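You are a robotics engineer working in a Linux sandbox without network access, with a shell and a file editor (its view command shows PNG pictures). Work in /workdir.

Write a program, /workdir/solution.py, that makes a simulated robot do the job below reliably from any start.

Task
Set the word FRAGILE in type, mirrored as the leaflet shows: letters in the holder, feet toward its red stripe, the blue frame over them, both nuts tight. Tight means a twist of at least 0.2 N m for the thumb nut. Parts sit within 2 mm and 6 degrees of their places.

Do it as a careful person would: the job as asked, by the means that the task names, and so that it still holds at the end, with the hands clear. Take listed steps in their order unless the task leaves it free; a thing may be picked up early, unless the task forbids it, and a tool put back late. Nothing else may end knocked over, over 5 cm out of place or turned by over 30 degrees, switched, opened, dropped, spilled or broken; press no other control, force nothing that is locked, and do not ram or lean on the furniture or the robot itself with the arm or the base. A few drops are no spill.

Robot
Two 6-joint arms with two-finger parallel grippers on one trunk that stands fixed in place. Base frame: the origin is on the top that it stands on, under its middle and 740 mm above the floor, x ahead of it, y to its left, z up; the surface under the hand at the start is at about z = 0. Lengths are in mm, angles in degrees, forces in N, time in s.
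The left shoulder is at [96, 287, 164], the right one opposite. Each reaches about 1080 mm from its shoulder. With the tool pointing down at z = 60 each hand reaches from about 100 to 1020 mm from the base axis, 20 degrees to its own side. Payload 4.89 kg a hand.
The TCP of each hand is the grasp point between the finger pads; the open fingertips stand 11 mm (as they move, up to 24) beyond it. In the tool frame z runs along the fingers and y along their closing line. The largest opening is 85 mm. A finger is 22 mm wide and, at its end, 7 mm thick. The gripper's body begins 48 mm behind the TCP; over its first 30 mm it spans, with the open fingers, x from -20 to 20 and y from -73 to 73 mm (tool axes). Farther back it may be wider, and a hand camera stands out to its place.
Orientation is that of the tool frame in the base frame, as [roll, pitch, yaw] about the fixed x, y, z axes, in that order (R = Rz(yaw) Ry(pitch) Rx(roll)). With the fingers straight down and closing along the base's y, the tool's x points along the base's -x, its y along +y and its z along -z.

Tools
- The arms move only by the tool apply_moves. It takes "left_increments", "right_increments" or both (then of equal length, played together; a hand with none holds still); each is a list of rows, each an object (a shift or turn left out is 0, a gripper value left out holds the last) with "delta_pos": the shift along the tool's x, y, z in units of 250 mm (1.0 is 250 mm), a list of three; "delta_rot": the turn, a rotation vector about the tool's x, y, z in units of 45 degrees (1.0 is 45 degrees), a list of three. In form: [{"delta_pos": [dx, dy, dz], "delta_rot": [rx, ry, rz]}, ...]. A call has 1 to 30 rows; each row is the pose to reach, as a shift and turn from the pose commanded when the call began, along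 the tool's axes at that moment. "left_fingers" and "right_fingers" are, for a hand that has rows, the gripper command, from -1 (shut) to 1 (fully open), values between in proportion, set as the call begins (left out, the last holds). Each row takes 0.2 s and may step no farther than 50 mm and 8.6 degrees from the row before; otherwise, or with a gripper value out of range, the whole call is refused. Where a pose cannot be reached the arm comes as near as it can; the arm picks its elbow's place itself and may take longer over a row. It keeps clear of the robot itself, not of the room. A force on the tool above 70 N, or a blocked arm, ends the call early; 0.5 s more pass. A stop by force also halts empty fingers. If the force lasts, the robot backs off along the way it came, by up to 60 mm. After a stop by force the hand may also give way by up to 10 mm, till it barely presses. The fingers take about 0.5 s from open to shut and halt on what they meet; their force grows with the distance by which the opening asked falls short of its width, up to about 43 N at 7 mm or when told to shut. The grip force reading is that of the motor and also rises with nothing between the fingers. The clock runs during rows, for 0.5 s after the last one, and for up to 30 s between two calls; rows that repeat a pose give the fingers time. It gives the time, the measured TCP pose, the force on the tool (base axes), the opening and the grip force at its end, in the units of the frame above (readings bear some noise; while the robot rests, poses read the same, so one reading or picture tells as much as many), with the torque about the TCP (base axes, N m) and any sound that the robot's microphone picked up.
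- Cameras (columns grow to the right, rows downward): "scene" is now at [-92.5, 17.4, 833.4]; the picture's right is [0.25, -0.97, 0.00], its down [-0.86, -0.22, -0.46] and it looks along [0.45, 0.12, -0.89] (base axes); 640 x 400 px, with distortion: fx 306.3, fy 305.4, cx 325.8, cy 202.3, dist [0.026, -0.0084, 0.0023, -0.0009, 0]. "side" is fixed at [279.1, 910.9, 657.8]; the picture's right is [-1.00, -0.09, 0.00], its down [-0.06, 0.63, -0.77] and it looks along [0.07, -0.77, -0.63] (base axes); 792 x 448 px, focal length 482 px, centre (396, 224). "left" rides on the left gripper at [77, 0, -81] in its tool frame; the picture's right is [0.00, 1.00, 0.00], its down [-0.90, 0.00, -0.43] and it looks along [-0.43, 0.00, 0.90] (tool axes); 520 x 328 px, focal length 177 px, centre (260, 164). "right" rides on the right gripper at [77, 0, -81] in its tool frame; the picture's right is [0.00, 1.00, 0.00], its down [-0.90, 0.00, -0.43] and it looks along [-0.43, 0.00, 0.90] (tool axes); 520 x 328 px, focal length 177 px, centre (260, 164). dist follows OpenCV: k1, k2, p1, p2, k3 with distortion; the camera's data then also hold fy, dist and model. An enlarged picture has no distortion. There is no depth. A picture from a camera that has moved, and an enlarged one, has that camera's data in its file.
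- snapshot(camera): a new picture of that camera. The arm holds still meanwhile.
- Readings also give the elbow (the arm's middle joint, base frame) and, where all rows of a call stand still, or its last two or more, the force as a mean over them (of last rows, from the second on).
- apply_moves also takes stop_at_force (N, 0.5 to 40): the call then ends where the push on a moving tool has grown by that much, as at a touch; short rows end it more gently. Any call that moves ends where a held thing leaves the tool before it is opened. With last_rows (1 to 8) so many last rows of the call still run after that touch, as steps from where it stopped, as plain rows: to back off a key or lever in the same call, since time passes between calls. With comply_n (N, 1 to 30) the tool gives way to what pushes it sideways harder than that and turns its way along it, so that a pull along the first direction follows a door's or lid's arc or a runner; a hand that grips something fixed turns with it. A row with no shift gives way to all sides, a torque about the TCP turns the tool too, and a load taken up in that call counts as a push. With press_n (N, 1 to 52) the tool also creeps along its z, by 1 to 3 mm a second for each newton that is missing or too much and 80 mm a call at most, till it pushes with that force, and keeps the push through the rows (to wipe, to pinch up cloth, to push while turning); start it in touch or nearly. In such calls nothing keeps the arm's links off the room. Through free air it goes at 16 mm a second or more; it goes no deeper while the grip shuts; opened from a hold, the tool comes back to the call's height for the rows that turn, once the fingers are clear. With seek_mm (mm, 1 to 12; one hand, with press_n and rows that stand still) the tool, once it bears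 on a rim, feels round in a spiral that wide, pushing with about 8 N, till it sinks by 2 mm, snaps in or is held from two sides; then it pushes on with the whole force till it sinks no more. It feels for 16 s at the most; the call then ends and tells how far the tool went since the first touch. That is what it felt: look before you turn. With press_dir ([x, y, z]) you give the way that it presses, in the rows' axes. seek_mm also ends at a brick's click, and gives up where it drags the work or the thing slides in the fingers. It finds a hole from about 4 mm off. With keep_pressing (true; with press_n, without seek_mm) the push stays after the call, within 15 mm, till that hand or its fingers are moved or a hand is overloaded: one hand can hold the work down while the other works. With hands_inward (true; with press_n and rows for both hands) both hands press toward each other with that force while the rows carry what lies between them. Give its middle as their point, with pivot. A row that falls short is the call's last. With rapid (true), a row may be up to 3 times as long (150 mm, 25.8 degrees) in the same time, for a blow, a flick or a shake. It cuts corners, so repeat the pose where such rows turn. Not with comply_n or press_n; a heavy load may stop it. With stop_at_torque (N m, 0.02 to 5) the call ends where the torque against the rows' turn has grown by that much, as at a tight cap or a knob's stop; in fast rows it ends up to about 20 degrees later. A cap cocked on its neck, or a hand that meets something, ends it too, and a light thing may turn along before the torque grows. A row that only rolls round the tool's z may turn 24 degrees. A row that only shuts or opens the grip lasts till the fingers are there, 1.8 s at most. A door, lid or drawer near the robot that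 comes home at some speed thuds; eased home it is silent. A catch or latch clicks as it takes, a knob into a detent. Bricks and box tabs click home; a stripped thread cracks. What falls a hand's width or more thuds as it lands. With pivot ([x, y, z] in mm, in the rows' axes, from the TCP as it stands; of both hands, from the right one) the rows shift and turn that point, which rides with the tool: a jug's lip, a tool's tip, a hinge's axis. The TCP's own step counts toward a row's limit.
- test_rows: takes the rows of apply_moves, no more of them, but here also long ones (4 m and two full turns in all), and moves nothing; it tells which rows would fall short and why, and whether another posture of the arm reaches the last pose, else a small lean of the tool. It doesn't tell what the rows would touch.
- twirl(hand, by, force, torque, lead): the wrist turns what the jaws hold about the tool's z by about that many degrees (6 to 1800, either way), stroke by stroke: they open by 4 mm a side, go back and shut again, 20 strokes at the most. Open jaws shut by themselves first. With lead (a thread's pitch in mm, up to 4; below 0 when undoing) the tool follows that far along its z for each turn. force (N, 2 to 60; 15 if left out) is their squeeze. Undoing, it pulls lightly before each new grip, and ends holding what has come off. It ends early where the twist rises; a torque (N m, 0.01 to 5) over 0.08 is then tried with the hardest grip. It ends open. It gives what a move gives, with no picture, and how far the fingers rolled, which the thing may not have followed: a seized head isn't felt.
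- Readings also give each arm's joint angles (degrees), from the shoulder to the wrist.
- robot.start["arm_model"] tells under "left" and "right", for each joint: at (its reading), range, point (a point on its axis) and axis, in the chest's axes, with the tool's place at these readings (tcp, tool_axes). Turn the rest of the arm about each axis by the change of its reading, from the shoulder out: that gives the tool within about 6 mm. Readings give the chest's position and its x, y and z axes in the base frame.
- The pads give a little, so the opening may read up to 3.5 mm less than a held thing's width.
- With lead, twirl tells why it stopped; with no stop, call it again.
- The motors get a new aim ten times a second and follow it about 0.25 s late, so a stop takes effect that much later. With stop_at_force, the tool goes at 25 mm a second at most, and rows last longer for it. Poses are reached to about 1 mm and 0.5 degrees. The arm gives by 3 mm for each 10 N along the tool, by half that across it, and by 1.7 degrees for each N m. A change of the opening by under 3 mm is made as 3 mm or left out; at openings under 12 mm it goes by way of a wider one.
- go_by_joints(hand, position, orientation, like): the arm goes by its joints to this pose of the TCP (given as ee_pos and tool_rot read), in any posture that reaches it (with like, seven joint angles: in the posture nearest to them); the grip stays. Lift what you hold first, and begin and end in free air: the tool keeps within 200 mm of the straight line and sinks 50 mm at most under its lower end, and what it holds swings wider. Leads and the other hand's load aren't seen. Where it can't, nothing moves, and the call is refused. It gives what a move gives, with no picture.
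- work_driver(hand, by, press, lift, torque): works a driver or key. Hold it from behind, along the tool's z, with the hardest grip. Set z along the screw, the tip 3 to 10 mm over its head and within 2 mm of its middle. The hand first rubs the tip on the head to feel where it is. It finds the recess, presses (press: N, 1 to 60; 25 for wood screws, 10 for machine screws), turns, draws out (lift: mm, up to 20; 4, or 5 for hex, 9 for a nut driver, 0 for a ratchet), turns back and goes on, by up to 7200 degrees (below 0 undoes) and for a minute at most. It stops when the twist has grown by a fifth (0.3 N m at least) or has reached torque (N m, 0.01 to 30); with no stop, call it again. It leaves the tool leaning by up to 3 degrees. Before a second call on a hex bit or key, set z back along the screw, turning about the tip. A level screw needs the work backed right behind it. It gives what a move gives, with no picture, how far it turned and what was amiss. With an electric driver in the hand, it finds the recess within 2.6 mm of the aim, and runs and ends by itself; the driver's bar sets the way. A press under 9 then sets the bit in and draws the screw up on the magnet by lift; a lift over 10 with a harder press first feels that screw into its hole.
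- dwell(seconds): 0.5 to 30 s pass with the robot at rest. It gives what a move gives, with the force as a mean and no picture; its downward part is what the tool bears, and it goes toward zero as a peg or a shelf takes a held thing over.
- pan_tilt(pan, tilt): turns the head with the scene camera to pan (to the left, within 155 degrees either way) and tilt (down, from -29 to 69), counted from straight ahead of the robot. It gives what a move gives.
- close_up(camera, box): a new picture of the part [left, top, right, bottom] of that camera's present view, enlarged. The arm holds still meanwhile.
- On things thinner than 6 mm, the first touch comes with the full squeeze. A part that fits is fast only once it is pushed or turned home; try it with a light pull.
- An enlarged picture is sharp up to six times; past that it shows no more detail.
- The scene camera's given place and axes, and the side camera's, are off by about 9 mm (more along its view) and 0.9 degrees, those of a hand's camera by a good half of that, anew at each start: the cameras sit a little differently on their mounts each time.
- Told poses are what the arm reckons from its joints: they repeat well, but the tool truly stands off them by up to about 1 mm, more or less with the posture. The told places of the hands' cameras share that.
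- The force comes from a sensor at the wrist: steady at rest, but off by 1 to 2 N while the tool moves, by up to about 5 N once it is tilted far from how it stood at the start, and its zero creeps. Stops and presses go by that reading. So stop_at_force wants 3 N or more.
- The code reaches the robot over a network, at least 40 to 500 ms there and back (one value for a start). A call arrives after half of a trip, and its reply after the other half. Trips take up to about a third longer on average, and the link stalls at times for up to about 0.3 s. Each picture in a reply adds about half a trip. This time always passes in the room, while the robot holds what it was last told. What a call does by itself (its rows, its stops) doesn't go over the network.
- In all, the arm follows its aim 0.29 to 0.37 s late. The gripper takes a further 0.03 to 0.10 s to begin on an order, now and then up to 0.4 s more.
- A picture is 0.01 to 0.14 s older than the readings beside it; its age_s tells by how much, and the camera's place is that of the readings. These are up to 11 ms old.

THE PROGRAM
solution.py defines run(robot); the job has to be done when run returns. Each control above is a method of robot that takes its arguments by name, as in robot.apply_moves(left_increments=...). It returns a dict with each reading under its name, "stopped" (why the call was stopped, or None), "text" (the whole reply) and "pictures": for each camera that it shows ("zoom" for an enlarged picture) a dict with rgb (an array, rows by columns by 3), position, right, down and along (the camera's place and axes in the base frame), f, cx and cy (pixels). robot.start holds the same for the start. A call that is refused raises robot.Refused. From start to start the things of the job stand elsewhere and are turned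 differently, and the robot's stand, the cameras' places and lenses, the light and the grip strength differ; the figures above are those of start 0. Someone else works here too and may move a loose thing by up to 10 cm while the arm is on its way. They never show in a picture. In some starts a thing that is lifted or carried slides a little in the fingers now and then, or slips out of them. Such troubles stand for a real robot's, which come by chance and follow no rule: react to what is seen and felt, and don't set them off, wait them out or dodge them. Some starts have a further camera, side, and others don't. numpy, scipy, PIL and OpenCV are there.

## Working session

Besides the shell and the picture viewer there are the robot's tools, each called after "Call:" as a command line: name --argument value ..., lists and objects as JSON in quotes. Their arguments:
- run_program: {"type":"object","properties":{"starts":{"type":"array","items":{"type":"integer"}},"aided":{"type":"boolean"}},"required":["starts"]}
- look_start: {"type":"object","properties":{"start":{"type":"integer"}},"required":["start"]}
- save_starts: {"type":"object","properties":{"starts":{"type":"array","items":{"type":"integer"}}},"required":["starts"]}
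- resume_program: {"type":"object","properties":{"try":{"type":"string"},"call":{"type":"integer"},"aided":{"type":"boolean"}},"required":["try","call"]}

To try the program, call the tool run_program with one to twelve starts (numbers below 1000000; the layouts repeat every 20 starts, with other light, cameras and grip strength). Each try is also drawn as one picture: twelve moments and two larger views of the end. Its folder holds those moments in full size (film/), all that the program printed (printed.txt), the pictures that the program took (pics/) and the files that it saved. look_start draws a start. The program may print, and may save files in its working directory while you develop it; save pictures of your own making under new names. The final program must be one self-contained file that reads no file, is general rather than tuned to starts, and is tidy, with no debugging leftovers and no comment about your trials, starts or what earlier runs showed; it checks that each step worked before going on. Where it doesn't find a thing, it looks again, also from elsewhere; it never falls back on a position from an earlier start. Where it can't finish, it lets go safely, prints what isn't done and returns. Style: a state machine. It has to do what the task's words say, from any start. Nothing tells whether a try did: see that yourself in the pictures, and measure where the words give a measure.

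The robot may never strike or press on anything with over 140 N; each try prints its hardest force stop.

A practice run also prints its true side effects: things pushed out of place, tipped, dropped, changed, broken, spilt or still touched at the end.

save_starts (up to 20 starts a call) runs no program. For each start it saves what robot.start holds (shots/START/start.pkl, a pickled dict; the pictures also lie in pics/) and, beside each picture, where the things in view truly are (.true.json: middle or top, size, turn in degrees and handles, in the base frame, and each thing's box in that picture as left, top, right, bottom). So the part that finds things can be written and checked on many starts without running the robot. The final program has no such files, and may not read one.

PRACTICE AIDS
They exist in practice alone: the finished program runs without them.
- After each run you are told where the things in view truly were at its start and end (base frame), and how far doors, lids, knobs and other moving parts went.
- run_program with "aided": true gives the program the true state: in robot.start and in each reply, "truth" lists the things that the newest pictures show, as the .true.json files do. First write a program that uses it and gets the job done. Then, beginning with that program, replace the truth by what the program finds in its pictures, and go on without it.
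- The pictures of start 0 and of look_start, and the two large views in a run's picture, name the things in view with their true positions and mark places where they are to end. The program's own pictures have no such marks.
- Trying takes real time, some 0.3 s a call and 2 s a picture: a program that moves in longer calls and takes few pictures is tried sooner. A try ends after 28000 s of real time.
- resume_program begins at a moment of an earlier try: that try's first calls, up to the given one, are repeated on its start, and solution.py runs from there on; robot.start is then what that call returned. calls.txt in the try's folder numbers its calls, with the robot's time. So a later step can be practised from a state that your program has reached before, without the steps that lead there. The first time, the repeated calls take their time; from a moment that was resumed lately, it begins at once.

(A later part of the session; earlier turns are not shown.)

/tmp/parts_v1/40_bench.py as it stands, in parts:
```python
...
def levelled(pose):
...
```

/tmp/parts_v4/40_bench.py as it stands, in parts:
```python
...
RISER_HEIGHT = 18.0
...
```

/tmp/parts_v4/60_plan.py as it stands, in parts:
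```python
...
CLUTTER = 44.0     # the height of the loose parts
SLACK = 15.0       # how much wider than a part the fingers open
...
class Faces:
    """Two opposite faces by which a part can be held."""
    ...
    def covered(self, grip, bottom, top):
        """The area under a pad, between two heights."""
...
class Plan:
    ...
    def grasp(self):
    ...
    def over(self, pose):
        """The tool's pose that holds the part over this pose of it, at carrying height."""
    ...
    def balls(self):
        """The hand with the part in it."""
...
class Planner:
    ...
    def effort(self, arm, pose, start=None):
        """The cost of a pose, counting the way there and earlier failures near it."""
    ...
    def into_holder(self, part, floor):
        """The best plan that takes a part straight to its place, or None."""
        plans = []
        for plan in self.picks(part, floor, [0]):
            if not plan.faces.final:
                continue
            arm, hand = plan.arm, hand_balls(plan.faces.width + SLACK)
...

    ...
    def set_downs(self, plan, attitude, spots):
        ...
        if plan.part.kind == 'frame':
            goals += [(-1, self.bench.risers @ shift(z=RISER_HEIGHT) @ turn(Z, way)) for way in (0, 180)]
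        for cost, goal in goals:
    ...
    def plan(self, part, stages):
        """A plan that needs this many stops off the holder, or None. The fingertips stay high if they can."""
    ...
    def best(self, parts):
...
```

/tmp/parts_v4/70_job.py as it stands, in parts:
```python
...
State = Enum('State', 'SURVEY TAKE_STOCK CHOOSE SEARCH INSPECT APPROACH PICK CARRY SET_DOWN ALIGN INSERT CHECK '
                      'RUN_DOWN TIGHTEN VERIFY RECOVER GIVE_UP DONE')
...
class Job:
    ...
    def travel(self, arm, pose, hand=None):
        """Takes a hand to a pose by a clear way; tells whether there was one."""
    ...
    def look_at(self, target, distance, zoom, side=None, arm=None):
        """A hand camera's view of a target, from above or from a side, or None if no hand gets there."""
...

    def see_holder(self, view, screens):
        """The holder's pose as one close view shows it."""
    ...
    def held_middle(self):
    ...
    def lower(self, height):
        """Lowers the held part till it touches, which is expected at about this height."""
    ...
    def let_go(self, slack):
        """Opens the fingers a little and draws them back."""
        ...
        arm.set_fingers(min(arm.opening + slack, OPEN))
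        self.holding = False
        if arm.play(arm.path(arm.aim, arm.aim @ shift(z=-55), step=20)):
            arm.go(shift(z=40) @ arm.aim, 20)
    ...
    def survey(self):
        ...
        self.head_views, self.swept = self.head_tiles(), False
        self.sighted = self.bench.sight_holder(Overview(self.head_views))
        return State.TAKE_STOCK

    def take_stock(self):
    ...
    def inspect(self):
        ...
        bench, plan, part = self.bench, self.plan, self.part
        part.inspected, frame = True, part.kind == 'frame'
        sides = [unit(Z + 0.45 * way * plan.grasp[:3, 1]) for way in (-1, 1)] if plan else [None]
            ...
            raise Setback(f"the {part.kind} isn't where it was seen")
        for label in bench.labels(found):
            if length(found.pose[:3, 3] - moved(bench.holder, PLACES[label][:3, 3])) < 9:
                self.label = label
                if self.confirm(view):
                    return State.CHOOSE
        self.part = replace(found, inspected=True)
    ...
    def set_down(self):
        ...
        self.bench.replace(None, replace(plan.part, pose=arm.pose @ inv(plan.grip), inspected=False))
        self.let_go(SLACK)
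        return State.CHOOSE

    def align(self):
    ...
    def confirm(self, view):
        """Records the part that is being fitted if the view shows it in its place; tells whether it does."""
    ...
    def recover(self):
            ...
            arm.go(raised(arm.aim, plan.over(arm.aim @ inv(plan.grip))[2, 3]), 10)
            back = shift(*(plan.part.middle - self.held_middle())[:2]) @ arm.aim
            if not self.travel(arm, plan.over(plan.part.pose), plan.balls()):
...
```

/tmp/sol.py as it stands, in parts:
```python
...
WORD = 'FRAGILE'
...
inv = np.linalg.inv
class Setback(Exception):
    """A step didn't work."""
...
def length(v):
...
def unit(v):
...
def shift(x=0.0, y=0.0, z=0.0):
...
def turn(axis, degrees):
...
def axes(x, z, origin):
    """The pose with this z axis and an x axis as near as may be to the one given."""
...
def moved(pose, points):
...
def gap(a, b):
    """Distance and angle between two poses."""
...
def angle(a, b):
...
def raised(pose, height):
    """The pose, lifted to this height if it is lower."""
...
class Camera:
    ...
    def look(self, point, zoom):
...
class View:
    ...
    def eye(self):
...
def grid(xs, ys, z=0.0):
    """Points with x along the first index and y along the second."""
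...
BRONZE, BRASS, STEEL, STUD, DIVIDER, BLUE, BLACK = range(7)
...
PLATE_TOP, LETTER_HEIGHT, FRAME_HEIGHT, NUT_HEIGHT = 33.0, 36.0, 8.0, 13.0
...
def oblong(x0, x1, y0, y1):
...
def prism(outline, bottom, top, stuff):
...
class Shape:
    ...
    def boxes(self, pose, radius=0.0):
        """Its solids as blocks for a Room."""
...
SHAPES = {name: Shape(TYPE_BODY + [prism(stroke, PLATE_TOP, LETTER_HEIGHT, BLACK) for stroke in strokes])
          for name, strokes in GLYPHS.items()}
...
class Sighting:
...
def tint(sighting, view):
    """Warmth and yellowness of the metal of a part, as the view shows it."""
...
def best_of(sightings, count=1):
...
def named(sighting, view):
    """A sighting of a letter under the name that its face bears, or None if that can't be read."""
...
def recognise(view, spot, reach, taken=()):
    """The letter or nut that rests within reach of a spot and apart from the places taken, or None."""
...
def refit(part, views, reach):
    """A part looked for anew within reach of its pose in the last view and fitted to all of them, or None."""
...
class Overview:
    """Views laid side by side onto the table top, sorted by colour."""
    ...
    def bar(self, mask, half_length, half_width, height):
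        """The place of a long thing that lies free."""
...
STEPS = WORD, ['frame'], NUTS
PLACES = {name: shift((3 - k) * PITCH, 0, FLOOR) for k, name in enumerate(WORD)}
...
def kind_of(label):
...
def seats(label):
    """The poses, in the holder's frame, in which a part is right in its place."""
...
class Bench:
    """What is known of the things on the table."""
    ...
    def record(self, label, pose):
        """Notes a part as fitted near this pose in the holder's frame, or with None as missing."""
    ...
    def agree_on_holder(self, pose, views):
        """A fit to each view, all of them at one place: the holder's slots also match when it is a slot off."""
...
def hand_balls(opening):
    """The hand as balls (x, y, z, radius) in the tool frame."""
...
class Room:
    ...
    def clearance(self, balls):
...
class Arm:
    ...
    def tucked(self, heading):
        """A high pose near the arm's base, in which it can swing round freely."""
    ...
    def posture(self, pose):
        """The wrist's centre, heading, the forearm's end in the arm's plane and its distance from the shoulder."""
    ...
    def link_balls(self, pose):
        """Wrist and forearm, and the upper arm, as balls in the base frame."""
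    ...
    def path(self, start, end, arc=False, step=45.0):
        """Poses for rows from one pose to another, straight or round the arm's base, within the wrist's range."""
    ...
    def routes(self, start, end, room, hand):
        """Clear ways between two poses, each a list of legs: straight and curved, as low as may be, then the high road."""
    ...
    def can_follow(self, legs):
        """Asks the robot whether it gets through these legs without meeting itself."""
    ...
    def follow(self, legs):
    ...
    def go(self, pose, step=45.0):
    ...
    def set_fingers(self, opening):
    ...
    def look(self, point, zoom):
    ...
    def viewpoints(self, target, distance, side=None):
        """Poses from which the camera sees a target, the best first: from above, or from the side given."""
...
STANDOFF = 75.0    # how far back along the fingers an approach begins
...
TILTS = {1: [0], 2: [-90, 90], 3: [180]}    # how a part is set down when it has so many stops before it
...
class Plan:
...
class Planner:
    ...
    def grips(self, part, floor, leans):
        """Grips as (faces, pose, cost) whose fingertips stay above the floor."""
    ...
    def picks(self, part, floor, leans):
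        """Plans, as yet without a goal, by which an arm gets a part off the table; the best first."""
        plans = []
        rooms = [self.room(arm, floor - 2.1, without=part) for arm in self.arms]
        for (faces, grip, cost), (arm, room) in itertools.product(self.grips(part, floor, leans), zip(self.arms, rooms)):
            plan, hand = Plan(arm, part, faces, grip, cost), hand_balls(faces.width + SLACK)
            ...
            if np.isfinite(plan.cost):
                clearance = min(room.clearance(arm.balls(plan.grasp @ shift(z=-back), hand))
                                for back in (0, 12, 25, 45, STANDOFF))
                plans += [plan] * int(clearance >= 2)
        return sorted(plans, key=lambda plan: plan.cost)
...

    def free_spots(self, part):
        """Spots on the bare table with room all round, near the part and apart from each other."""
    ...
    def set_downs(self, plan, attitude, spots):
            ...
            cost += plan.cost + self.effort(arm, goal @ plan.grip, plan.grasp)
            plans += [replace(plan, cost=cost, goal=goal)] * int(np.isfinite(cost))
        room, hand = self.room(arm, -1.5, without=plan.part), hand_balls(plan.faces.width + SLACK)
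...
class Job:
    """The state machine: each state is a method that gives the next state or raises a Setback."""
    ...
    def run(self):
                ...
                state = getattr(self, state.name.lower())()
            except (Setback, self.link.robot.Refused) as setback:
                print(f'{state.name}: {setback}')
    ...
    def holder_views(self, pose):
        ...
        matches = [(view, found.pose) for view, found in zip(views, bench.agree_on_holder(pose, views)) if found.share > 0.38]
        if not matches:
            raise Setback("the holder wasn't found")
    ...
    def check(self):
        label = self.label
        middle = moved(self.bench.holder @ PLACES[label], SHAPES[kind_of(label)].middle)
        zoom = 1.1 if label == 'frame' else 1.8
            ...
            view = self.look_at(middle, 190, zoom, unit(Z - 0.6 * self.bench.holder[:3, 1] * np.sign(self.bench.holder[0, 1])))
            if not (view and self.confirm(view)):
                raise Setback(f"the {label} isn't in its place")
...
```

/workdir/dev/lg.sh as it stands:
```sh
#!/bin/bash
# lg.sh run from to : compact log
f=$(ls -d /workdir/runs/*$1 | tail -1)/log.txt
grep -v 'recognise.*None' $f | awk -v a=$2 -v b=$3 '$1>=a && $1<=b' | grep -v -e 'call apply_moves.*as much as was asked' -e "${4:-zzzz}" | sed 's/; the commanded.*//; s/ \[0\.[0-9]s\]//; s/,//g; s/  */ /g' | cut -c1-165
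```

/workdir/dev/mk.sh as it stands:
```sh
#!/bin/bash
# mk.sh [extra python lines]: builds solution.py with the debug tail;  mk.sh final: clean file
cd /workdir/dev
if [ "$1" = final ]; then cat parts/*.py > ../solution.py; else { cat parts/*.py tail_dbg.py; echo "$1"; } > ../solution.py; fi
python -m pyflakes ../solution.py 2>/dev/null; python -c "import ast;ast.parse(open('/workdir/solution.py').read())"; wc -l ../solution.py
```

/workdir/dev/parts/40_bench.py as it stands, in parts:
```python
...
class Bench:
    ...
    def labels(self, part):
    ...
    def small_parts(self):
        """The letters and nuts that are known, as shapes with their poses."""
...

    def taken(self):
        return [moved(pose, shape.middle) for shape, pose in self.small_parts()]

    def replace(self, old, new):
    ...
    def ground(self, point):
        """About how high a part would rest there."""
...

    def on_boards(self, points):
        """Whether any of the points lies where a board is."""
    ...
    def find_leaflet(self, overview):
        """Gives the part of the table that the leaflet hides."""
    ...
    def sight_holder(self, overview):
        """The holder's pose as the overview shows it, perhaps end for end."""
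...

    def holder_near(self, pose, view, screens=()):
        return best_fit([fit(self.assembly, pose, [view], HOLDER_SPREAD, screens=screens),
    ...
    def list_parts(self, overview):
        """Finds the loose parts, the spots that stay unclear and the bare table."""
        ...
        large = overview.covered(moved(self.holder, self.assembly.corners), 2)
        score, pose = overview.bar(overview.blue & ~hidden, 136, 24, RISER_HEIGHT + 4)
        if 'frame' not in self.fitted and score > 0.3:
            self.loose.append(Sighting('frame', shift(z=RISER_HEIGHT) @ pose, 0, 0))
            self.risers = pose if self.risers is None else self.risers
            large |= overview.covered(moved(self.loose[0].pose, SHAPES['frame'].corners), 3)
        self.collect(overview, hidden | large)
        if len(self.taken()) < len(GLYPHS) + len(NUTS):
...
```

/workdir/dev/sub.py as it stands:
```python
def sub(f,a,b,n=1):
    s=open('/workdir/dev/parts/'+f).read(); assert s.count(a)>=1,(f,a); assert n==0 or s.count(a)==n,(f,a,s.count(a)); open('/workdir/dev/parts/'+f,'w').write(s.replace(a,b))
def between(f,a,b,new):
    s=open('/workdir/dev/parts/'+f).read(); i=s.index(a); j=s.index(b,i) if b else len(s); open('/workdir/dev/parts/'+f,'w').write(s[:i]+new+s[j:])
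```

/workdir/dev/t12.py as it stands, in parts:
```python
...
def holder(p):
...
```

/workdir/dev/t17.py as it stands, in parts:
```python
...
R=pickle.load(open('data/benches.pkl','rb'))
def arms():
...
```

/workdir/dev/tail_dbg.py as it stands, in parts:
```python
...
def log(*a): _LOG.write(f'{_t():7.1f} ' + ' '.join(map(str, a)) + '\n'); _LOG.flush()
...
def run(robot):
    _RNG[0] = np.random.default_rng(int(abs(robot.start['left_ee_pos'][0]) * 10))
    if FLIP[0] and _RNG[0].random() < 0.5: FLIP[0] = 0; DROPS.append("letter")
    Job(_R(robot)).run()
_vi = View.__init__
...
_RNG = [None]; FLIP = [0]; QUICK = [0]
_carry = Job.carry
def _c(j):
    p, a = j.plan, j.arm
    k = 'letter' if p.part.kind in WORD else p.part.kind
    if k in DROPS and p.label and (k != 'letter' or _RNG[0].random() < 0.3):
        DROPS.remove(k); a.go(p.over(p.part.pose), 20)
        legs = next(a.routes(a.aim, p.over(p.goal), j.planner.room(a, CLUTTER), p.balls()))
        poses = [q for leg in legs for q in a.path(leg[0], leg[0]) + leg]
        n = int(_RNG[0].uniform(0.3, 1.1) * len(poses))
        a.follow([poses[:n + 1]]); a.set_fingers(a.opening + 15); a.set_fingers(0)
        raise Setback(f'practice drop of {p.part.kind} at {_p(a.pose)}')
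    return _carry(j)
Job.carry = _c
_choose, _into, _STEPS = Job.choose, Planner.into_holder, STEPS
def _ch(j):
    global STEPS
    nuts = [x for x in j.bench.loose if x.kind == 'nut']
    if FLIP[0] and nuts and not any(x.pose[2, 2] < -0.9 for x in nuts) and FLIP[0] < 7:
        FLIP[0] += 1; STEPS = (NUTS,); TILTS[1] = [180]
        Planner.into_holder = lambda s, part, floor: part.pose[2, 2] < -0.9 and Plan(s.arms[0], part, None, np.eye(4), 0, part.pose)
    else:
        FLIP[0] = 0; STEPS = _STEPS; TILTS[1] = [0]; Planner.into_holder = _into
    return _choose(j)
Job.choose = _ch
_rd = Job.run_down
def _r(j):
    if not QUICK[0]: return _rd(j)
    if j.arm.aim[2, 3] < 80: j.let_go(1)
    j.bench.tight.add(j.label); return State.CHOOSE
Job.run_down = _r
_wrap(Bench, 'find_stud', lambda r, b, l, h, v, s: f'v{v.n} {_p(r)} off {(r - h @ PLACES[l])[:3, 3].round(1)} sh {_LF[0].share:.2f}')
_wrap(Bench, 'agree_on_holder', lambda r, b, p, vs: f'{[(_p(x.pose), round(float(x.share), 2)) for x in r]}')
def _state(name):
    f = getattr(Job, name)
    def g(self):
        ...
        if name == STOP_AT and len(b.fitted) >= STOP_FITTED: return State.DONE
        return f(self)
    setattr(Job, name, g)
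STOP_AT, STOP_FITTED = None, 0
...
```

```bash
cd /workdir/dev; export OMP_NUM_THREADS=1; python - <<'E'
from sub import *
between('60_plan.py','''    if part.kind == 'frame':
        return [Faces(Y, width, 30''','''    if part.kind != 'nut':''','''    if part.kind == 'frame':
        whole = [(Y, 47.8, (x, 0, 4)) for x in range(-105, 106, 35)]
        rails = [(Y, 10.4, (x, y, 4)) for x in range(-64, 65, 32) for y in (-18.7, 18.7)]
        ends = [(X, 51.1, (x, 0, 4)) for x in (-110.5, 110.5)]
        return [Faces(across, width, 12, 0, FRAME_HEIGHT, middle, depth, 0, 60, middle == (0, 0, 4) and depth > 0)
                for across, width, middle in whole + rails + ends for depth in (2.5, 0)]
''')
E
./mk.sh; cat > t42.py <<'E'
# planner coverage on settled poses of a dropped frame
from t17 import *
from scipy.optimize import linprog
def tops(B):
    pts=[]
    def add(T,hx,hy,z,st=2.): pts.append(moved(T,grid(np.linspace(-hx,hx,int(2*hx/st)+2),np.linspace(-hy,hy,int(2*hy/st)+2),z).reshape(-1,3)))
    add(B.board,150,85,6,3)
    for s in(-1,1): add(B.risers@shift(s*93),5,30,18)
    for T,h,_ in B.assembly.boxes(B.holder): add(T,h[0],h[1],h[2])
    for p in B.loose:
        if p.kind!='frame': pts.append(moved(p.pose,SHAPES[p.kind].points))
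    return np.vstack(pts)
def settle(H,T):
    a=b=0
    for _ in range(4):
        L=moved(inv(T),H); cx,cy=1/np.hypot(1,a),1/np.hypot(1,b); u,v=L[:,0]/cx,L[:,1]/cy
        m=(abs(u)<136)&(abs(v)<24)&~((abs(u)<85)&(abs(v)<13.5))
        Q=np.vstack([L[m],[(s*136*cx,t*24*cy,0) for s in(-1,1) for t in(-1,1)]])
        r=linprog([0,0,1],A_ub=-np.c_[Q[:,:2],np.ones(len(Q))],b_ub=-Q[:,2],bounds=[(-2,2),(-2,2),(0,None)]); a,b,c=r.x
    return T@axes(np.array([1,0,a]),unit(np.array([-a,-b,1])),(0,0,c))
def one(k):
    g=np.random.default_rng(k); s=list(R)[k%len(R)]; r=R[s]; B=Bench(); B.holder,B.leaflet,B.risers,B.bare=r['holder'],r['leaflet'],r['risers'],r['bare']
    B.loose=[Sighting(n,p,1,1) for n,p in r['loose'] if n in('nut','P','T')]
    for l in WORD: B.record(l,PLACES[l])
    nuts=np.mean([p.middle for p in B.loose if p.kind=='nut'],0); B.board=B.risers@shift(0,40*np.sign(moved(inv(B.risers),nuts)[1]))
    B.boards=moved(B.board,grid(np.arange(-150,151,4),np.arange(-85,86,4)).reshape(-1,3))
    t=g.uniform(0,1.05); d=(np.degrees(np.arctan2(B.holder[1,0],B.holder[0,0])-np.arctan2(B.risers[1,0],B.risers[0,0]))+90)%180-90
    T=shift(*(t*(B.holder-B.risers)[:3,3]+np.r_[g.normal(0,15,2),0]))@B.risers@turn(Z,t*d+g.normal(0,8))
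    pose=settle(tops(B),T); part=Sighting('frame',pose,1,1); B.loose.append(part)
    P=Planner(B,arms()); t0=time.time(); p=P.best([part]); loc=inv(B.holder)@pose
    return (p is not None,f"{k} t{t:.2f} z{pose[2,3]:.0f} roll {np.degrees(np.arcsin(pose[2,1])):.0f} pitch {np.degrees(np.arcsin(pose[2,0])):.0f} hold {loc[:2,3].round()} "+(f"{p.label} w{p.faces.width} {p.faces.middle[:2]} d{p.faces.depth} c{p.cost:.0f} z{p.goal[2,3]:.0f}" if p else 'NONE')+f' {time.time()-t0:.0f}s')
if __name__=='__main__':
    out=Pool(2).map(one,range(160),4)
    print(sum(o[0] for o in out),len(out)); print('\n'.join(o[1] for o in out if 'frame w' not in o[1]))
E
time python t42.py
```

```text
2059 ../solution.py
158 160
4 t0.99 z45 roll -44 pitch -9 hold [22.  8.] None w47.8 (35, 0) d2.5 c15 z18 1s
5 t0.85 z43 roll 36 pitch 12 hold [ 35. -16.] None w47.8 (35, 0) d2.5 c14 z18 1s
16 t0.60 z8 roll 11 pitch 1 hold [ 19. -60.] None w10.4 (-64, 18.7) d0 c13 z18 1s
18 t0.42 z22 roll 5 pitch -9 hold [-108.  -24.] None w47.8 (35, 0) d2.5 c11 z18 1s
19 t0.44 z39 roll 7 pitch -8 hold [108.  30.] None w10.4 (0, 18.7) d2.5 c11 z18 1s
22 t0.38 z10 roll 3 pitch 4 hold [167. -45.] None w47.8 (0, 0) d0 c11 z18 1s
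24 t0.35 z11 roll 0 pitch 5 hold [-152.   50.] None w10.4 (0, -18.7) d2.5 c11 z18 1s
27 t0.73 z14 roll 15 pitch -4 hold [  9. -50.] None w10.4 (0, -18.7) d2.5 c11 z18 1s
30 t0.25 z18 roll -39 pitch 0 hold [  24. -154.] None w10.4 (0, -18.7) d2.5 c13 z18 1s
38 t0.51 z20 roll 7 pitch 7 hold [-97.  34.] None w10.4 (0, -18.7) d2.5 c11 z18 1s
46 t0.95 z29 roll 59 pitch 3 hold [ -9. -22.] NONE 1s
54 t0.23 z15 roll 26 pitch 2 hold [140. -54.] None w10.4 (0, 18.7) d2.5 c12 z18 1s
60 t0.34 z25 roll 47 pitch -3 hold [-118.  -40.] None w10.4 (0, 18.7) d2.5 c14 z18 1s
66 t0.97 z46 roll 57 pitch -10 hold [-11.  12.] None w47.8 (35, 0) d2.5 c17 z18 1s
71 t0.27 z19 roll 20 pitch 4 hold [161.  -8.] None w10.4 (0, -18.7) d2.5 c11 z18 1s
75 t0.22 z27 roll 45 pitch 4 hold [152.  27.] None w10.4 (0, 18.7) d2.5 c14 z18 1s
76 t0.85 z28 roll 62 pitch 3 hold [ 29. -23.] None w10.4 (0, 18.7) d2.5 c18 z18 1s
78 t0.44 z19 roll 27 pitch 4 hold [142. -18.] None w47.8 (35, 0) d2.5 c13 z18 1s
79 t0.97 z47 roll 55 pitch -11 hold [-2. 12.] None w10.4 (0, 18.7) d0 c17 z18 1s
80 t0.77 z28 roll 58 pitch 3 hold [-53.  26.] None w10.4 (0, 18.7) d2.5 c17 z18 1s
86 t0.65 z8 roll 13 pitch 1 hold [  4. -55.] None w51.1 (110.5, 0) d2.5 c14 z18 1s
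87 t0.60 z14 roll 10 pitch -4 hold [-48. -55.] None w10.4 (0, -18.7) d0 c12 z18 1s
94 t0.25 z12 roll -2 pitch 5 hold [-165.   53.] None w10.4 (0, -18.7) d2.5 c11 z18 1s
95 t0.57 z0 roll 0 pitch 0 hold [-19.  70.] None w10.4 (0, 18.7) d2.5 c11 z18 1s
101 t0.99 z26 roll -60 pitch -2 hold [-12.  29.] None w10.4 (0, -18.7) d2.5 c17 z18 1s
104 t0.88 z14 roll 32 pitch -0 hold [  9. -38.] None w51.1 (-110.5, 0) d2.5 c15 z18 1s
119 t1.00 z19 roll -51 pitch 2 hold [12. 27.] NONE 1s
120 t0.90 z43 roll -45 pitch -7 hold [26. 10.] None w10.4 (-64, -18.7) d2.5 c16 z18 1s
123 t0.72 z12 roll -23 pitch -1 hold [-10.  48.] None w10.4 (64, -18.7) d2.5 c13 z18 1s
124 t0.82 z26 roll 61 pitch 2 hold [ 51. -25.] None w10.4 (32, 18.7) d2.5 c18 z18 1s
128 t0.69 z0 roll 0 pitch 0 hold [-19. -67.] None w10.4 (0, -18.7) d2.5 c11 z18 1s
136 t0.13 z10 roll -25 pitch 0 hold [-150.   82.] None w10.4 (0, -18.7) d2.5 c12 z18 1s
137 t0.90 z15 roll -35 pitch -1 hold [ 3. 34.] None w51.1 (110.5, 0) d2.5 c16 z18 1s
146 t0.84 z24 roll 52 pitch -2 hold [  1. -43.] None w10.4 (0, 18.7) d2.5 c15 z18 1s
159 t0.85 z45 roll 45 pitch 12 hold [ 18. -13.] None w47.8 (105, 0) d2.5 c19 z18 1s
real	1m1.004s
user	1m58.271s
sys	0m0.627s
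```

```bash
cd /workdir/dev; export OMP_NUM_THREADS=1; python - <<'E'
from sub import *
sub('40_bench.py','''    def taken(self):
        return [moved(pose, shape.middle) for shape, pose in self.small_parts()]
''','''    def taken(self, but=None):
        return [moved(pose, shape.middle) for shape, pose in self.small_parts() if but is None or pose is not but.pose]
''')
sub('40_bench.py','''    def on_boards(self, points):''','''    def on_holder(self, frame):
        """Whether the frame, in this pose, lies on the holder or against it."""
        x, y, _ = np.abs(moved(inv(self.holder) @ frame, SHAPES['frame'].points)).T
        return ((x < 140) & (y < 30)).any()

    def on_risers(self):
        """The poses of the frame where it lay at first."""
        return [self.risers @ shift(z=RISER_HEIGHT) @ turn(Z, way) for way in (0, 180)]

    def on_boards(self, points):''')
sub('40_bench.py','''    def holder_near(self''','''    def sight_frame(self, overview):
        """The frame's pose as the overview shows it, taking it to lie as high as on its risers, or None."""
        score, pose = overview.bar(overview.blue & ~self.find_leaflet(overview), 136, 24, RISER_HEIGHT + 4)
        return shift(z=RISER_HEIGHT) @ pose if score > 0.15 else None

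    def holder_near(self''')
sub('40_bench.py','''        score, pose = overview.bar(overview.blue & ~hidden, 136, 24, RISER_HEIGHT + 4)
        if 'frame' not in self.fitted and score > 0.3:
            self.loose.append(Sighting('frame', shift(z=RISER_HEIGHT) @ pose, 0, 0))
            self.risers = pose if self.risers is None else self.risers
            large |= overview.covered(moved(self.loose[0].pose, SHAPES['frame'].corners), 3)
''','''        frame = None if 'frame' in self.fitted else self.sight_frame(overview)
        if frame is not None:
            self.loose.append(Sighting('frame', frame, 0, 0))
            self.risers = levelled(frame) if self.risers is None else self.risers
            large |= overview.covered(moved(frame, SHAPES['frame'].corners), 3)
''')
sub('60_plan.py','''            goals += [(-1, self.bench.risers @ shift(z=RISER_HEIGHT) @ turn(Z, way)) for way in (0, 180)]''','''            goals += [(-1, pose) for pose in self.bench.on_risers()]''')
sub('60_plan.py','''        """The best plan that takes a part straight to its place, or None."""
        plans = []
''','''        """The best plan that takes a part straight to its place, or None."""
        if part.kind == 'frame' and self.bench.on_holder(part.pose):
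            return None    # the letters that it fell on have to be checked first
        plans = []
''')
sub('70_job.py','''        self.sighted = self.bench.sight_holder(Overview(self.head_views))
        return State.TAKE_STOCK
''','''        bench, overview = self.bench, Overview(self.head_views)
        frame = bench.sight_frame(overview) if bench.wanted == ['frame'] else None
        if frame is not None and bench.on_holder(frame):    # it hides the holder, so it has to come off first
            bench.list_parts(overview)
            return State.CHOOSE
        self.sighted = bench.sight_holder(overview)
        return State.TAKE_STOCK
''')
sub('70_job.py','''    def see_holder(self, view, screens):''','''    def identify(self, part, side, arm):
        """Takes a close look at a part from one side; gives the part as it turns out to be, or None."""
        frame = part.kind == 'frame'
        view = self.look_at(part.middle, 230 if frame else 175, 1.3 if frame else 2.2, side, arm)
        if view is None:
            return None
        self.views = [view]
        if frame:
            found = refit(part, [view], 25)
            return found if found and found.share > 0.55 else None
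        spot = part.middle * (1, 1, 0) + self.bench.ground(part.middle) * Z
        found = recognise(view, spot, 14, self.bench.taken(but=part))
        if found and found.kind == 'letter' and found.pose[2, 2] > -0.5:
            facing = self.look_at(found.middle, 190, 2.6, unit(found.pose[:3, 2] + 0.8 * Z))
            found = facing and refit(found, [view, facing], 6)
            found = found and (named(found, facing) or found)
            self.views = [facing, view]
        return found

    def see_holder(self, view, screens):''')
between('70_job.py','''        part.inspected, frame = True''','''        for label in bench.labels(found):''','''        arm, across = (plan.arm, plan.grasp[:3, 1]) if plan else (self.arm, Y)
        sides = sorted((unit(Z + 0.45 * way * across) for way in (-1, 1)), key=lambda side: min(
            (cost for cost, _ in arm.viewpoints(part.middle, 175, side)), default=np.inf))
        found = next(filter(None, (self.identify(part, side, plan and arm) for side in sides)), None)
        bench.replace(part, None)
        if found is None:
            bench.refuted.append(part.middle)
            raise Setback(f"the {part.kind} isn't where it was seen")
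''')
sub('70_job.py','''                if self.confirm(view):
                    return State.CHOOSE''','''                if self.confirm(self.views[-1]):
                    return State.CHOOSE''')
sub('70_job.py','''        self.let_go(SLACK)
        return State.CHOOSE
''','''        self.let_go(SLACK)
        return State.SURVEY if plan.part.kind == 'frame' else State.CHOOSE
''')
between('70_job.py','''            back = shift(*(plan.part.middle - self.held_middle())''','''        self.holding = False
        if arm.aim[2, 3] < CLUTTER''','''            shape = SHAPES[plan.part.kind]
            homes = self.bench.on_risers() if plan.part.kind == 'frame' else [plan.part.pose]
            home = min(homes, key=lambda pose: self.planner.effort(arm, pose @ plan.grip, arm.aim))
            back = shift(*(moved(home, shape.middle) - self.held_middle())[:2]) @ arm.aim
            if not self.travel(arm, plan.over(home), plan.balls()):
                self.travel(arm, back, plan.balls())
            self.lower(moved(home, shape.corners)[:, 2].min())
''')
E
./mk.sh; python - <<'E'
from t17 import *
for s,r in R.items():
    x,y,_=np.abs(moved(inv(r['holder'])@r['risers'],SHAPES['frame'].points)).T
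    print(s,np.hypot(np.maximum(x-140,0),np.maximum(y-30,0)).min().round(),end='; ')
E
grep -h -c . ../runs/025*/log.txt; grep -h 'best nut' ../runs/025*/log.txt | grep -v 'first\|second' | head; grep -H 'practice' ../runs/025*/log.txt | cut -c1-150
```

```text
2091 ../solution.py
101 39.0; 108 51.0; 110 117.0; 115 41.0; 100 40.0; 102 38.0; 103 165.0; 104 50.0; 105 79.0; 106 50.0; 107 52.0; 109 170.0; 111 51.0; 116 128.0; 1553
1643
488
1276
458
528
490
../runs/025_start181/log.txt:  630.1 ## CARRY: practice drop of frame at [388.7, -1.2, 90.8, 115.0, 179.8]
../runs/025_start182/log.txt:  750.8 ## CARRY: practice drop of frame at [298.0, 2.3, 91.0, 84.1, 179.6]
../runs/025_start188/log.txt:  626.0 ## CARRY: practice drop of frame at [333.2, 13.5, 90.4, -115.8, 178.9]
../runs/025_start190/log.txt:  326.1 ## CARRY: practice drop of F at [334.9, 136.8, 106.5, 16.3, 179.7]
../runs/025_start190/log.txt:  526.6 ## CARRY: practice drop of frame at [371.5, -55.7, 91.4, -177.9, 179.1]
../runs/025_start192/log.txt:  538.4 ## CARRY: practice drop of frame at [247.9, -72.6, 91.7, 167.9, 179.9]
../runs/025_start192/log.txt:  621.5 ## CARRY: practice drop of nut at [332.5, -263.2, 95.1, 150.4, 179.7]
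../runs/025_start193/log.txt:  512.3 ## CARRY: practice drop of frame at [269.3, -27.8, 91.7, 53.0, 179.1]
../runs/025_start193/log.txt:  679.4 ## CARRY: practice drop of nut at [313.6, -154.1, 94.5, 81.6, 179.6]
../runs/025_start195/log.txt:  218.7 ## CARRY: practice drop of A at [379.0, 312.2, 105.7, 136.1, 179.8]
../runs/025_start195/log.txt:  424.1 ## CARRY: practice drop of frame at [352.3, -117.7, 91.3, -146.4, 179.7]
../runs/025_start195/log.txt:  553.9 ## CARRY: practice drop of nut at [332.3, -227.1, 94.5, 137.5, 180.0]
```

```bash
cd /workdir/dev; ./lg.sh 025_start181 60 140 recognise | head -40; cat t36.py; tail -3 ../runs/025_start181/solution.py
```

```text
 82.1 travel right [316.5 187.7 98.1 15.0 180.0] True
 87.5 travel right [355.6 160.4 92.3 -75.0 160.0] True
 87.5 refit [24 25] letter [340.9 211.6 10.3 38.5 90.0] -> letter [340.1 211.8 10.3 112.8 90.0] sh 0.77 ev 99
 87.5 CHOOSE 
 87.5 SEARCH 
 87.5 INSPECT 
 108.0 travel right [419.8 -217.9 100.5 -105.0 180.0] True
 108.0 APPROACH 
 108.0 CHOOSE 
 108.0 SEARCH 
 108.0 INSPECT 
 135.3 travel right [345.6 -239.7 100.5 -105.0 180.0] True
 135.3 APPROACH 
 135.3 CHOOSE 
 135.3 SEARCH 
from rv import *
from t17 import arms
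from multiprocessing import Pool
def one(job):
    name,kind,att,spot=job
    B=rbench('024_start173',141); B.loose=[x for x in B.loose if x.kind!='nut']
    if kind!='nut':
        for l in ('first nut','frame')+((kind,) if kind in WORD else ()): B.record(l,None)
    B.loose.append(Sighting(kind,resting(SHAPES[kind],att,np.array(spot,float)),1,1))
    A=arms(); P=Planner(B,A); out=[]
    for _ in range(4):
        t=time.time(); p=P.best([x for x in B.loose if B.needs(x)])
        if p is None: out.append(f'NONE {time.time()-t:.0f}s'); break
        a=p.arm
        for o in A:
            if o is not a: o.aim=o.parking
        a.aim=p.over(p.goal)
        out.append(f"{p.part.kind}{a.name[0]}"+('' if p.label else f"[lean {angle(p.grasp[:3,2],-Z):.0f}>{angle((p.goal@p.grip)[:3,2],-Z):.0f} tilt>{angle(p.goal[:3,2],Z):.0f} w{p.faces.width:.0f} area {p.faces.covered(p.grip,p.faces.bottom,p.faces.top)} at {p.goal[:2,3].round()}]")+f"({p.cost:.0f},{time.time()-t:.0f}s)")
        if p.label: break
        B.replace(p.part,replace(p.part,pose=p.goal))
    return f'{name} {spot} '+' '.join(out)
if __name__=='__main__':
    J=[]
    for spot in ((312,-293,0),(330,-200,6),(420,0,0),(170,100,0),(350,160,0)):
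        J+=[('flip','nut',turn(X,180),spot),('edge','nut',turn(Z,40)@turn(X,90)@turn(Z,15),spot),('lean','nut',turn(Z,100)@turn(X,34),spot)]
    J+=[('on frame','nut',turn(X,180),(240,150,31)),('on letters','nut',turn(X,180),(259,72,50)),('on letters','nut',turn(X,0),(259,72,50))]
    print('\n'.join(Pool(2).map(one,J,1)))
for _st in State:
    if _st is not State.DONE: _state(_st.name.lower())
DROPS[:]=['frame','nut']; FLIP[0]=1; QUICK[0]=1; MOST_SETBACKS=9
```

```bash
cd /workdir/dev; awk 'length>120{print FILENAME": "FNR": "$0}' parts/*.py; ./mk.sh final; python -m pyflakes ../solution.py; python -m pycodestyle --max-line-length=120 ../solution.py 2>&1 | head -40
```

```text
parts/30_shapes.py: 93: TYPE_BODY = [prism(oblong(-10.3, 10.3, -17.7, 17.7), 0, 8, BRONZE), prism(oblong(-10.3, 10.3, -12.4, 12.4), 8, 31, BRONZE),
parts/30_shapes.py: 136: SHAPES['stud'] = Shape([(stud_solid(0, FRAME_TOP, 12)[0] - FRAME_TOP * Z, STUD)], 0.8)    # as it stands out of the frame
parts/33_recognise.py: 151:     for found in best_of(found for found in nuts if found.evidence > 15 and found.share > (0.6 if tint(found, view)[1] > 0.6 else 0.8)):
parts/34_overview.py: 82:         boxes = [(1, 0, 40, -205, 205), (-0.8, -36, -4, -205, 205), (-0.15, 0, 40, 225, 255), (-0.15, 0, 40, -255, -225)]
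parts/40_bench.py: 105:         return blocks + [box for part in self.loose if part is not without for box in SHAPES[part.kind].boxes(part.pose, 1)]
parts/50_arm.py: 146:         return [self.path(a, b, k in arcs) for k, (a, b) in enumerate(zip(corners, corners[1:])) if max(gap(a, b)) > 0.01]
parts/50_arm.py: 150:         start_in, end_in = (self.tucked(self.side * min(self.side * self.posture(pose)[1], 30)) for pose in (start, end))
parts/50_arm.py: 154:         """Clear ways between two poses, each a list of legs: straight and curved, as low as may be, then the high road."""
parts/60_plan.py: 87:                 blocks += [(shift(*ball[:3]), (0, 0, 0), ball[3]) for ball in np.vstack(other.link_balls(other.parking))]
parts/60_plan.py: 127:         for (faces, grip, cost), (arm, room) in itertools.product(self.grips(part, floor, leans), zip(self.arms, rooms)):
parts/70_job.py: 98:         views = list(filter(None, (self.look_at(moved(pose, 20 * Z), 200, 1.3, unit(Z + 0.6 * side)) for side in sides)))
parts/70_job.py: 99:         matches = [(view, found.pose) for view, found in zip(views, bench.agree_on_holder(pose, views)) if found.share > 0.38]
parts/70_job.py: 396:             view = self.look_at(middle, 190, zoom, unit(Z - 0.6 * self.bench.holder[:3, 1] * np.sign(self.bench.holder[0, 1])))
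1972 ../solution.py
python3.13: No module named pycodestyle
python3.13: No module named pyflakes
```

```bash
cd /workdir/dev; export OMP_NUM_THREADS=1; python - <<'E'
from sub import *
sub('30_shapes.py','''0, 8, BRONZE), prism(oblong(-10.3, 10.3, -12.4, 12.4), 8, 31, BRONZE),''','''0, 8, BRONZE),
             prism(oblong(-10.3, 10.3, -12.4, 12.4), 8, 31, BRONZE),''')
sub('30_shapes.py','''STUD)], 0.8)    # as it stands out of the frame''','''STUD)], 0.8)    # the end above the frame''')
sub('33_recognise.py','''    for found in best_of(found for found in nuts if found.evidence > 15 and found.share > (0.6 if tint(found, view)[1] > 0.6 else 0.8)):
        return found    # glare can take the colour out of a nut, so a close match does without it
''','''    for found in best_of(nuts, len(nuts)):
        least_share = 0.6 if tint(found, view)[1] > 0.6 else 0.8    # glare can take the yellow out of a nut
        if found.evidence > 15 and found.share > least_share:
            return found
''')
sub('34_overview.py','''        boxes = [(1, 0, 40, -205, 205), (-0.8, -36, -4, -205, 205), (-0.15, 0, 40, 225, 255), (-0.15, 0, 40, -255, -225)]''','''        boxes = [(1, 0, 40, -205, 205), (-0.8, -36, -4, -205, 205),
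                 (-0.15, 0, 40, 225, 255), (-0.15, 0, 40, -255, -225)]''')
sub('40_bench.py','''        return blocks + [box for part in self.loose if part is not without for box in SHAPES[part.kind].boxes(part.pose, 1)]''','''        for part in self.loose:
            if part is not without:
                blocks += SHAPES[part.kind].boxes(part.pose, 1)
        return blocks''')
sub('50_arm.py','''        return [self.path(a, b, k in arcs) for k, (a, b) in enumerate(zip(corners, corners[1:])) if max(gap(a, b)) > 0.01]''','''        pairs = enumerate(zip(corners, corners[1:]))
        return [self.path(a, b, k in arcs) for k, (a, b) in pairs if max(gap(a, b)) > 0.01]''')
sub('50_arm.py','''        start_in, end_in = (self.tucked(self.side * min(self.side * self.posture(pose)[1], 30)) for pose in (start, end))
        return self.legs([start, raised(start, height), start_in, end_in, raised(end, height), end], [2])''','''        drawn_in = [self.tucked(self.side * min(self.side * self.posture(pose)[1], 30)) for pose in (start, end)]
        return self.legs([start, raised(start, height), *drawn_in, raised(end, height), end], [2])''')
sub('50_arm.py','''"""Clear ways between two poses, each a list of legs: straight and curved, as low as may be, then the high road."""''','''"""Clear ways between two poses as lists of legs: straight and curved, as low as may be, then the high road."""''')
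sub('60_plan.py','''                blocks += [(shift(*ball[:3]), (0, 0, 0), ball[3]) for ball in np.vstack(other.link_balls(other.parking))]''','''                balls = np.vstack(other.link_balls(other.parking))
                blocks += [(shift(*ball[:3]), (0, 0, 0), ball[3]) for ball in balls]''')
sub('60_plan.py','''        rooms = [self.room(arm, floor - 2.1, without=part) for arm in self.arms]
        for (faces, grip, cost), (arm, room) in itertools.product(self.grips(part, floor, leans), zip(self.arms, rooms)):''','''        rooms = {arm: self.room(arm, floor - 2.1, without=part) for arm in self.arms}
        for (faces, grip, cost), arm in itertools.product(self.grips(part, floor, leans), self.arms):''')
sub('60_plan.py','''                clearance = min(room.clearance(arm.balls(plan.grasp @ shift(z=-back), hand))
                                for back in (0, 12, 25, 45, STANDOFF))
                plans += [plan] * int(clearance >= 2)''','''                way_in = [plan.grasp @ shift(z=-back) for back in (0, 12, 25, 45, STANDOFF)]
                if all(rooms[arm].clearance(arm.balls(pose, hand)) >= 2 for pose in way_in):
                    plans.append(plan)''')
sub('60_plan.py','''            plans += [replace(plan, cost=cost, goal=goal)] * int(np.isfinite(cost))''','''            if np.isfinite(cost):
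                plans.append(replace(plan, cost=cost, goal=goal))''')
between('60_plan.py','''        plans = []
        for plan in self.picks(part, floor, [0]):''','''    def free_spots''','''        best = None
        for plan in (plan for plan in self.picks(part, floor, [0]) if plan.faces.final):
            arm, hand = plan.arm, hand_balls(plan.faces.width + SLACK)
            room = self.room(arm, 0, without=part, assembly=False)
            for label in self.bench.labels(part):
                for goal in (self.bench.holder @ seat for seat in seats(label)):
                    pose = goal @ plan.grip
                    cost = plan.cost + self.effort(arm, pose, plan.grasp) + length((goal - part.pose)[:3, 3]) / 500
                    if cost < (best.cost if best else np.inf) and room.clearance(arm.balls(pose, hand)) > 3:
                        best = replace(plan, cost=cost, goal=goal, label=label)
        return best

''')
between('70_job.py','''        views = list(filter(None, (self.look_at(moved(pose, 20 * Z)''','''        if not matches:''','''        views = [self.look_at(moved(pose, 20 * Z), 200, 1.3, unit(Z + 0.6 * side)) for side in sides]
        views = list(filter(None, views))
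        fits = bench.agree_on_holder(pose, views)
        matches = [(view, found.pose) for view, found in zip(views, fits) if found.share > 0.38]
''')
between('70_job.py','''        label = self.label
        middle = moved(self.bench.holder''','''            if not (view and self.confirm(view))''','''        label, holder = self.label, self.bench.holder
        middle = moved(holder @ PLACES[label], SHAPES[kind_of(label)].middle)
        zoom = 1.1 if label == 'frame' else 1.8
        if not self.confirm(self.arm.look(middle, zoom)):
            view = self.look_at(middle, 190, zoom, unit(Z - 0.6 * holder[:3, 1] * np.sign(holder[0, 1])))
''')
sub('70_job.py','''            except (Setback, self.link.robot.Refused) as setback:''','''            except Exception as setback:    # whatever went wrong, the hands have to come clear''')
E
awk 'length>120{print FILENAME": "FNR": "$0}' parts/*.py
python - <<'E'
s=open('/workdir/dev/tail_dbg.py').read()
i=s.index("_carry = Job.carry"); j=s.index("_rd = Job.run_down")
s=s[:i]+'''_carry = Job.carry
def _c(j):
    p, a = j.plan, j.arm
    k = 'letter' if p.part.kind in WORD else p.part.kind
    if k in DROPS and p.label and (k != 'letter' or _RNG[0].random() < 0.3):
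        DROPS.remove(k); a.go(p.over(p.part.pose), 20)
        legs = next(a.routes(a.aim, p.over(p.goal), j.planner.room(a, CLUTTER), p.balls()))
        poses = [q for leg in legs for q in a.path(leg[0], leg[0]) + leg]
        n = int(_RNG[0].uniform(0.2, 1.05) * len(poses))
        a.follow([poses[:n + 1]])
        q = shift(z=8) @ a.aim @ turn(X, _RNG[0].uniform(-18, 18))
        if a.can_follow([[q]]): a.go(q)
        a.set_fingers(a.opening + 15); a.set_fingers(0)
        raise Setback(f'practice drop of {p.part.kind} at {_p(a.pose)}')
    return _carry(j)
Job.carry = _c
_choose, _into, _STEPS = Job.choose, Planner.into_holder, STEPS
def _ch(j):
    nuts = [x for x in j.bench.loose if x.kind == 'nut']
    if FLIP[0] and nuts:
        FLIP[0] = 0; TILTS[1] = [-120, 120]
        Planner.into_holder = lambda s, part, floor: part.pose[2, 2] < -0.4 and Plan(s.arms[0], part, None, np.eye(4), 0, part.pose)
        j.plan = j.planner.best(nuts)
        if j.plan:
            j.part = j.plan.part; j.views = []; log('FLIP'); _FL[0] = 1
            return State.APPROACH
        TILTS[1] = [0]; Planner.into_holder = _into
    if _FL[0]:
        _FL[0] = 0; TILTS[1] = [0]; Planner.into_holder = _into
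        return State.SURVEY
    return _choose(j)
_FL = [0]
Job.choose = _ch
'''+s[j:]
s=s.replace('''    if FLIP[0] and _RNG[0].random() < 0.5: FLIP[0] = 0; DROPS.append("letter")\n''','')
s=s.replace('''        return f(self)
    setattr(Job, name, g)''','''        try: return f(self)
        except Exception as e:
            if not isinstance(e, Setback): print('CRASH', _tb.format_exc()[-140:]); log(_tb.format_exc())
            raise
    setattr(Job, name, g)''')
open('/workdir/dev/tail_dbg.py','w').write(s)
E
./mk.sh; cat > t43.py <<'E'
from t17 import *
import sol
def one(s):
    r=R[s]; B=Bench(); B.holder,B.leaflet,B.risers,B.bare=r['holder'],r['leaflet'],r['risers'],r['bare']; B.loose=[Sighting(k,p,1,1) for k,p in r['loose']]
    B.boards=np.zeros((1,3)); P=Planner(B,arms()); TILTS[1]=[-120,120]
    Planner.into_holder = lambda s, part, floor: part.pose[2, 2] < -0.4 and Plan(s.arms[0], part, None, np.eye(4), 0, part.pose)
    t=time.time(); p=P.best([x for x in B.loose if x.kind=='nut'])
    return f'{s} '+(f"lean {angle(p.grasp[:3,2],-Z):.0f}>{angle((p.goal@p.grip)[:3,2],-Z):.0f} tilt>{angle(p.goal[:3,2],Z):.0f}" if p else 'NONE')+f' {time.time()-t:.0f}'
print('\n'.join(Pool(2).map(one,list(R)[:8])))
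E
python t43.py; python t17.py 101 108 110 115 102 105 | cut -c1-420
```

```text
2111 ../solution.py
101 lean 30>60 tilt>90 4
108 lean 30>60 tilt>90 3
110 lean 38>45 tilt>120 1
115 lean 29>45 tilt>120 1
100 lean 30>60 tilt>90 4
102 lean 34>45 tilt>120 1
103 lean 45>45 tilt>90 4
104 lean 30>60 tilt>90 4
101 Gl(1,36,6,0s) Il(2,8,8,0s) Ll(2,14,14,0s) El(2,13,13,0s) Rl(2,5,20,0s) Fl[stage lean 15>15 tilt>0 w21 at [520. 400.]](12,12,6,1s) Fl(2,13,11,0s) Al[stage lean 25>60 tilt>0 w25 at [240. 200.]](17,5,16,0s) Al(3,8,7,0s) framel(2,15,10,0s) nutl(1,7,4,0s) nutl(2,5,10,0s)
108 Er(1,39,3,0s) Lr(2,13,13,0s) Rr(2,12,12,0s) Gr(2,9,33,0s) Fl(4,28,24,0s) Il(3,10,8,0s) Ar[stage lean 30>60 tilt>0 w25 at [200. 220.]](19,X,17,0s) Ar(2,8,21,0s) framer(2,13,13,0s) nutr(1,7,5,0s) nutr(2,6,12,0s)
110 Er(2,39,22,0s) Rr(3,13,13,0s) Il(4,32,13,0s) Gl(2,10,33,0s) Al(2,12,13,0s) Ll[stage lean 18>0 tilt>90 w25 at [329. 204.]](23,10,8,1s) Fr[stage lean 15>15 tilt>0 w25 at [240. 260.]](13,X,5,0s) Fr(2,2,12,0s) Lr[stage lean 30>60 tilt>0 w25 at [320. 220.]](17,10,15,0s) Lr(2,9,29,0s) framer(2,5,5,0s) nutr(2,7,7,0s) nutr(4,12,14,0s)
115 Rr(1,40,6,0s) Ir(2,8,9,0s) Fr(2,15,15,0s) Gr(2,18,18,0s) Lr(2,12,12,0s) Er(2,13,13,0s) Al(4,26,16,0s) framel(2,8,8,0s) nutl(1,6,5,0s) nutr(7,28,16,0s)
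102 Er(1,39,3,0s) Fr(1,5,6,0s) Rr(2,9,8,0s) Lr(2,4,25,0s) Ir(2,7,8,0s) Gr(2,8,17,0s) Al[stage lean 45>45 tilt>0 w25 at [540. 400.]](19,25,15,0s) Al(2,6,16,0s) framel(2,13,13,0s) nutl(1,7,4,0s) nutl[stage lean 11>30 tilt>0 w25 at [ 140. -180.]](13,6,6,0s) nutl(2,5,8,0s)
105 Gr(1,40,4,0s) Er(1,5,5,0s) Rr(2,6,7,0s) Ir(2,9,7,0s) Fr(2,3,26,0s) Ar(3,35,12,0s) Ll(4,34,23,0s) framel(2,13,13,0s) nutl(1,7,4,0s) nutl[stage lean 4>30 tilt>0 w25 at [ 140. -180.]](12,7,5,0s) nutl(2,X,10,0s)
```

```bash
cd /workdir/dev; ./mk.sh "DROPS[:]=['letter','frame','frame','nut']; FLIP[0]=1; QUICK[0]=1; MOST_SETBACKS=8"; cp -r parts /tmp/parts_v5
```

```text
2111 ../solution.py
```

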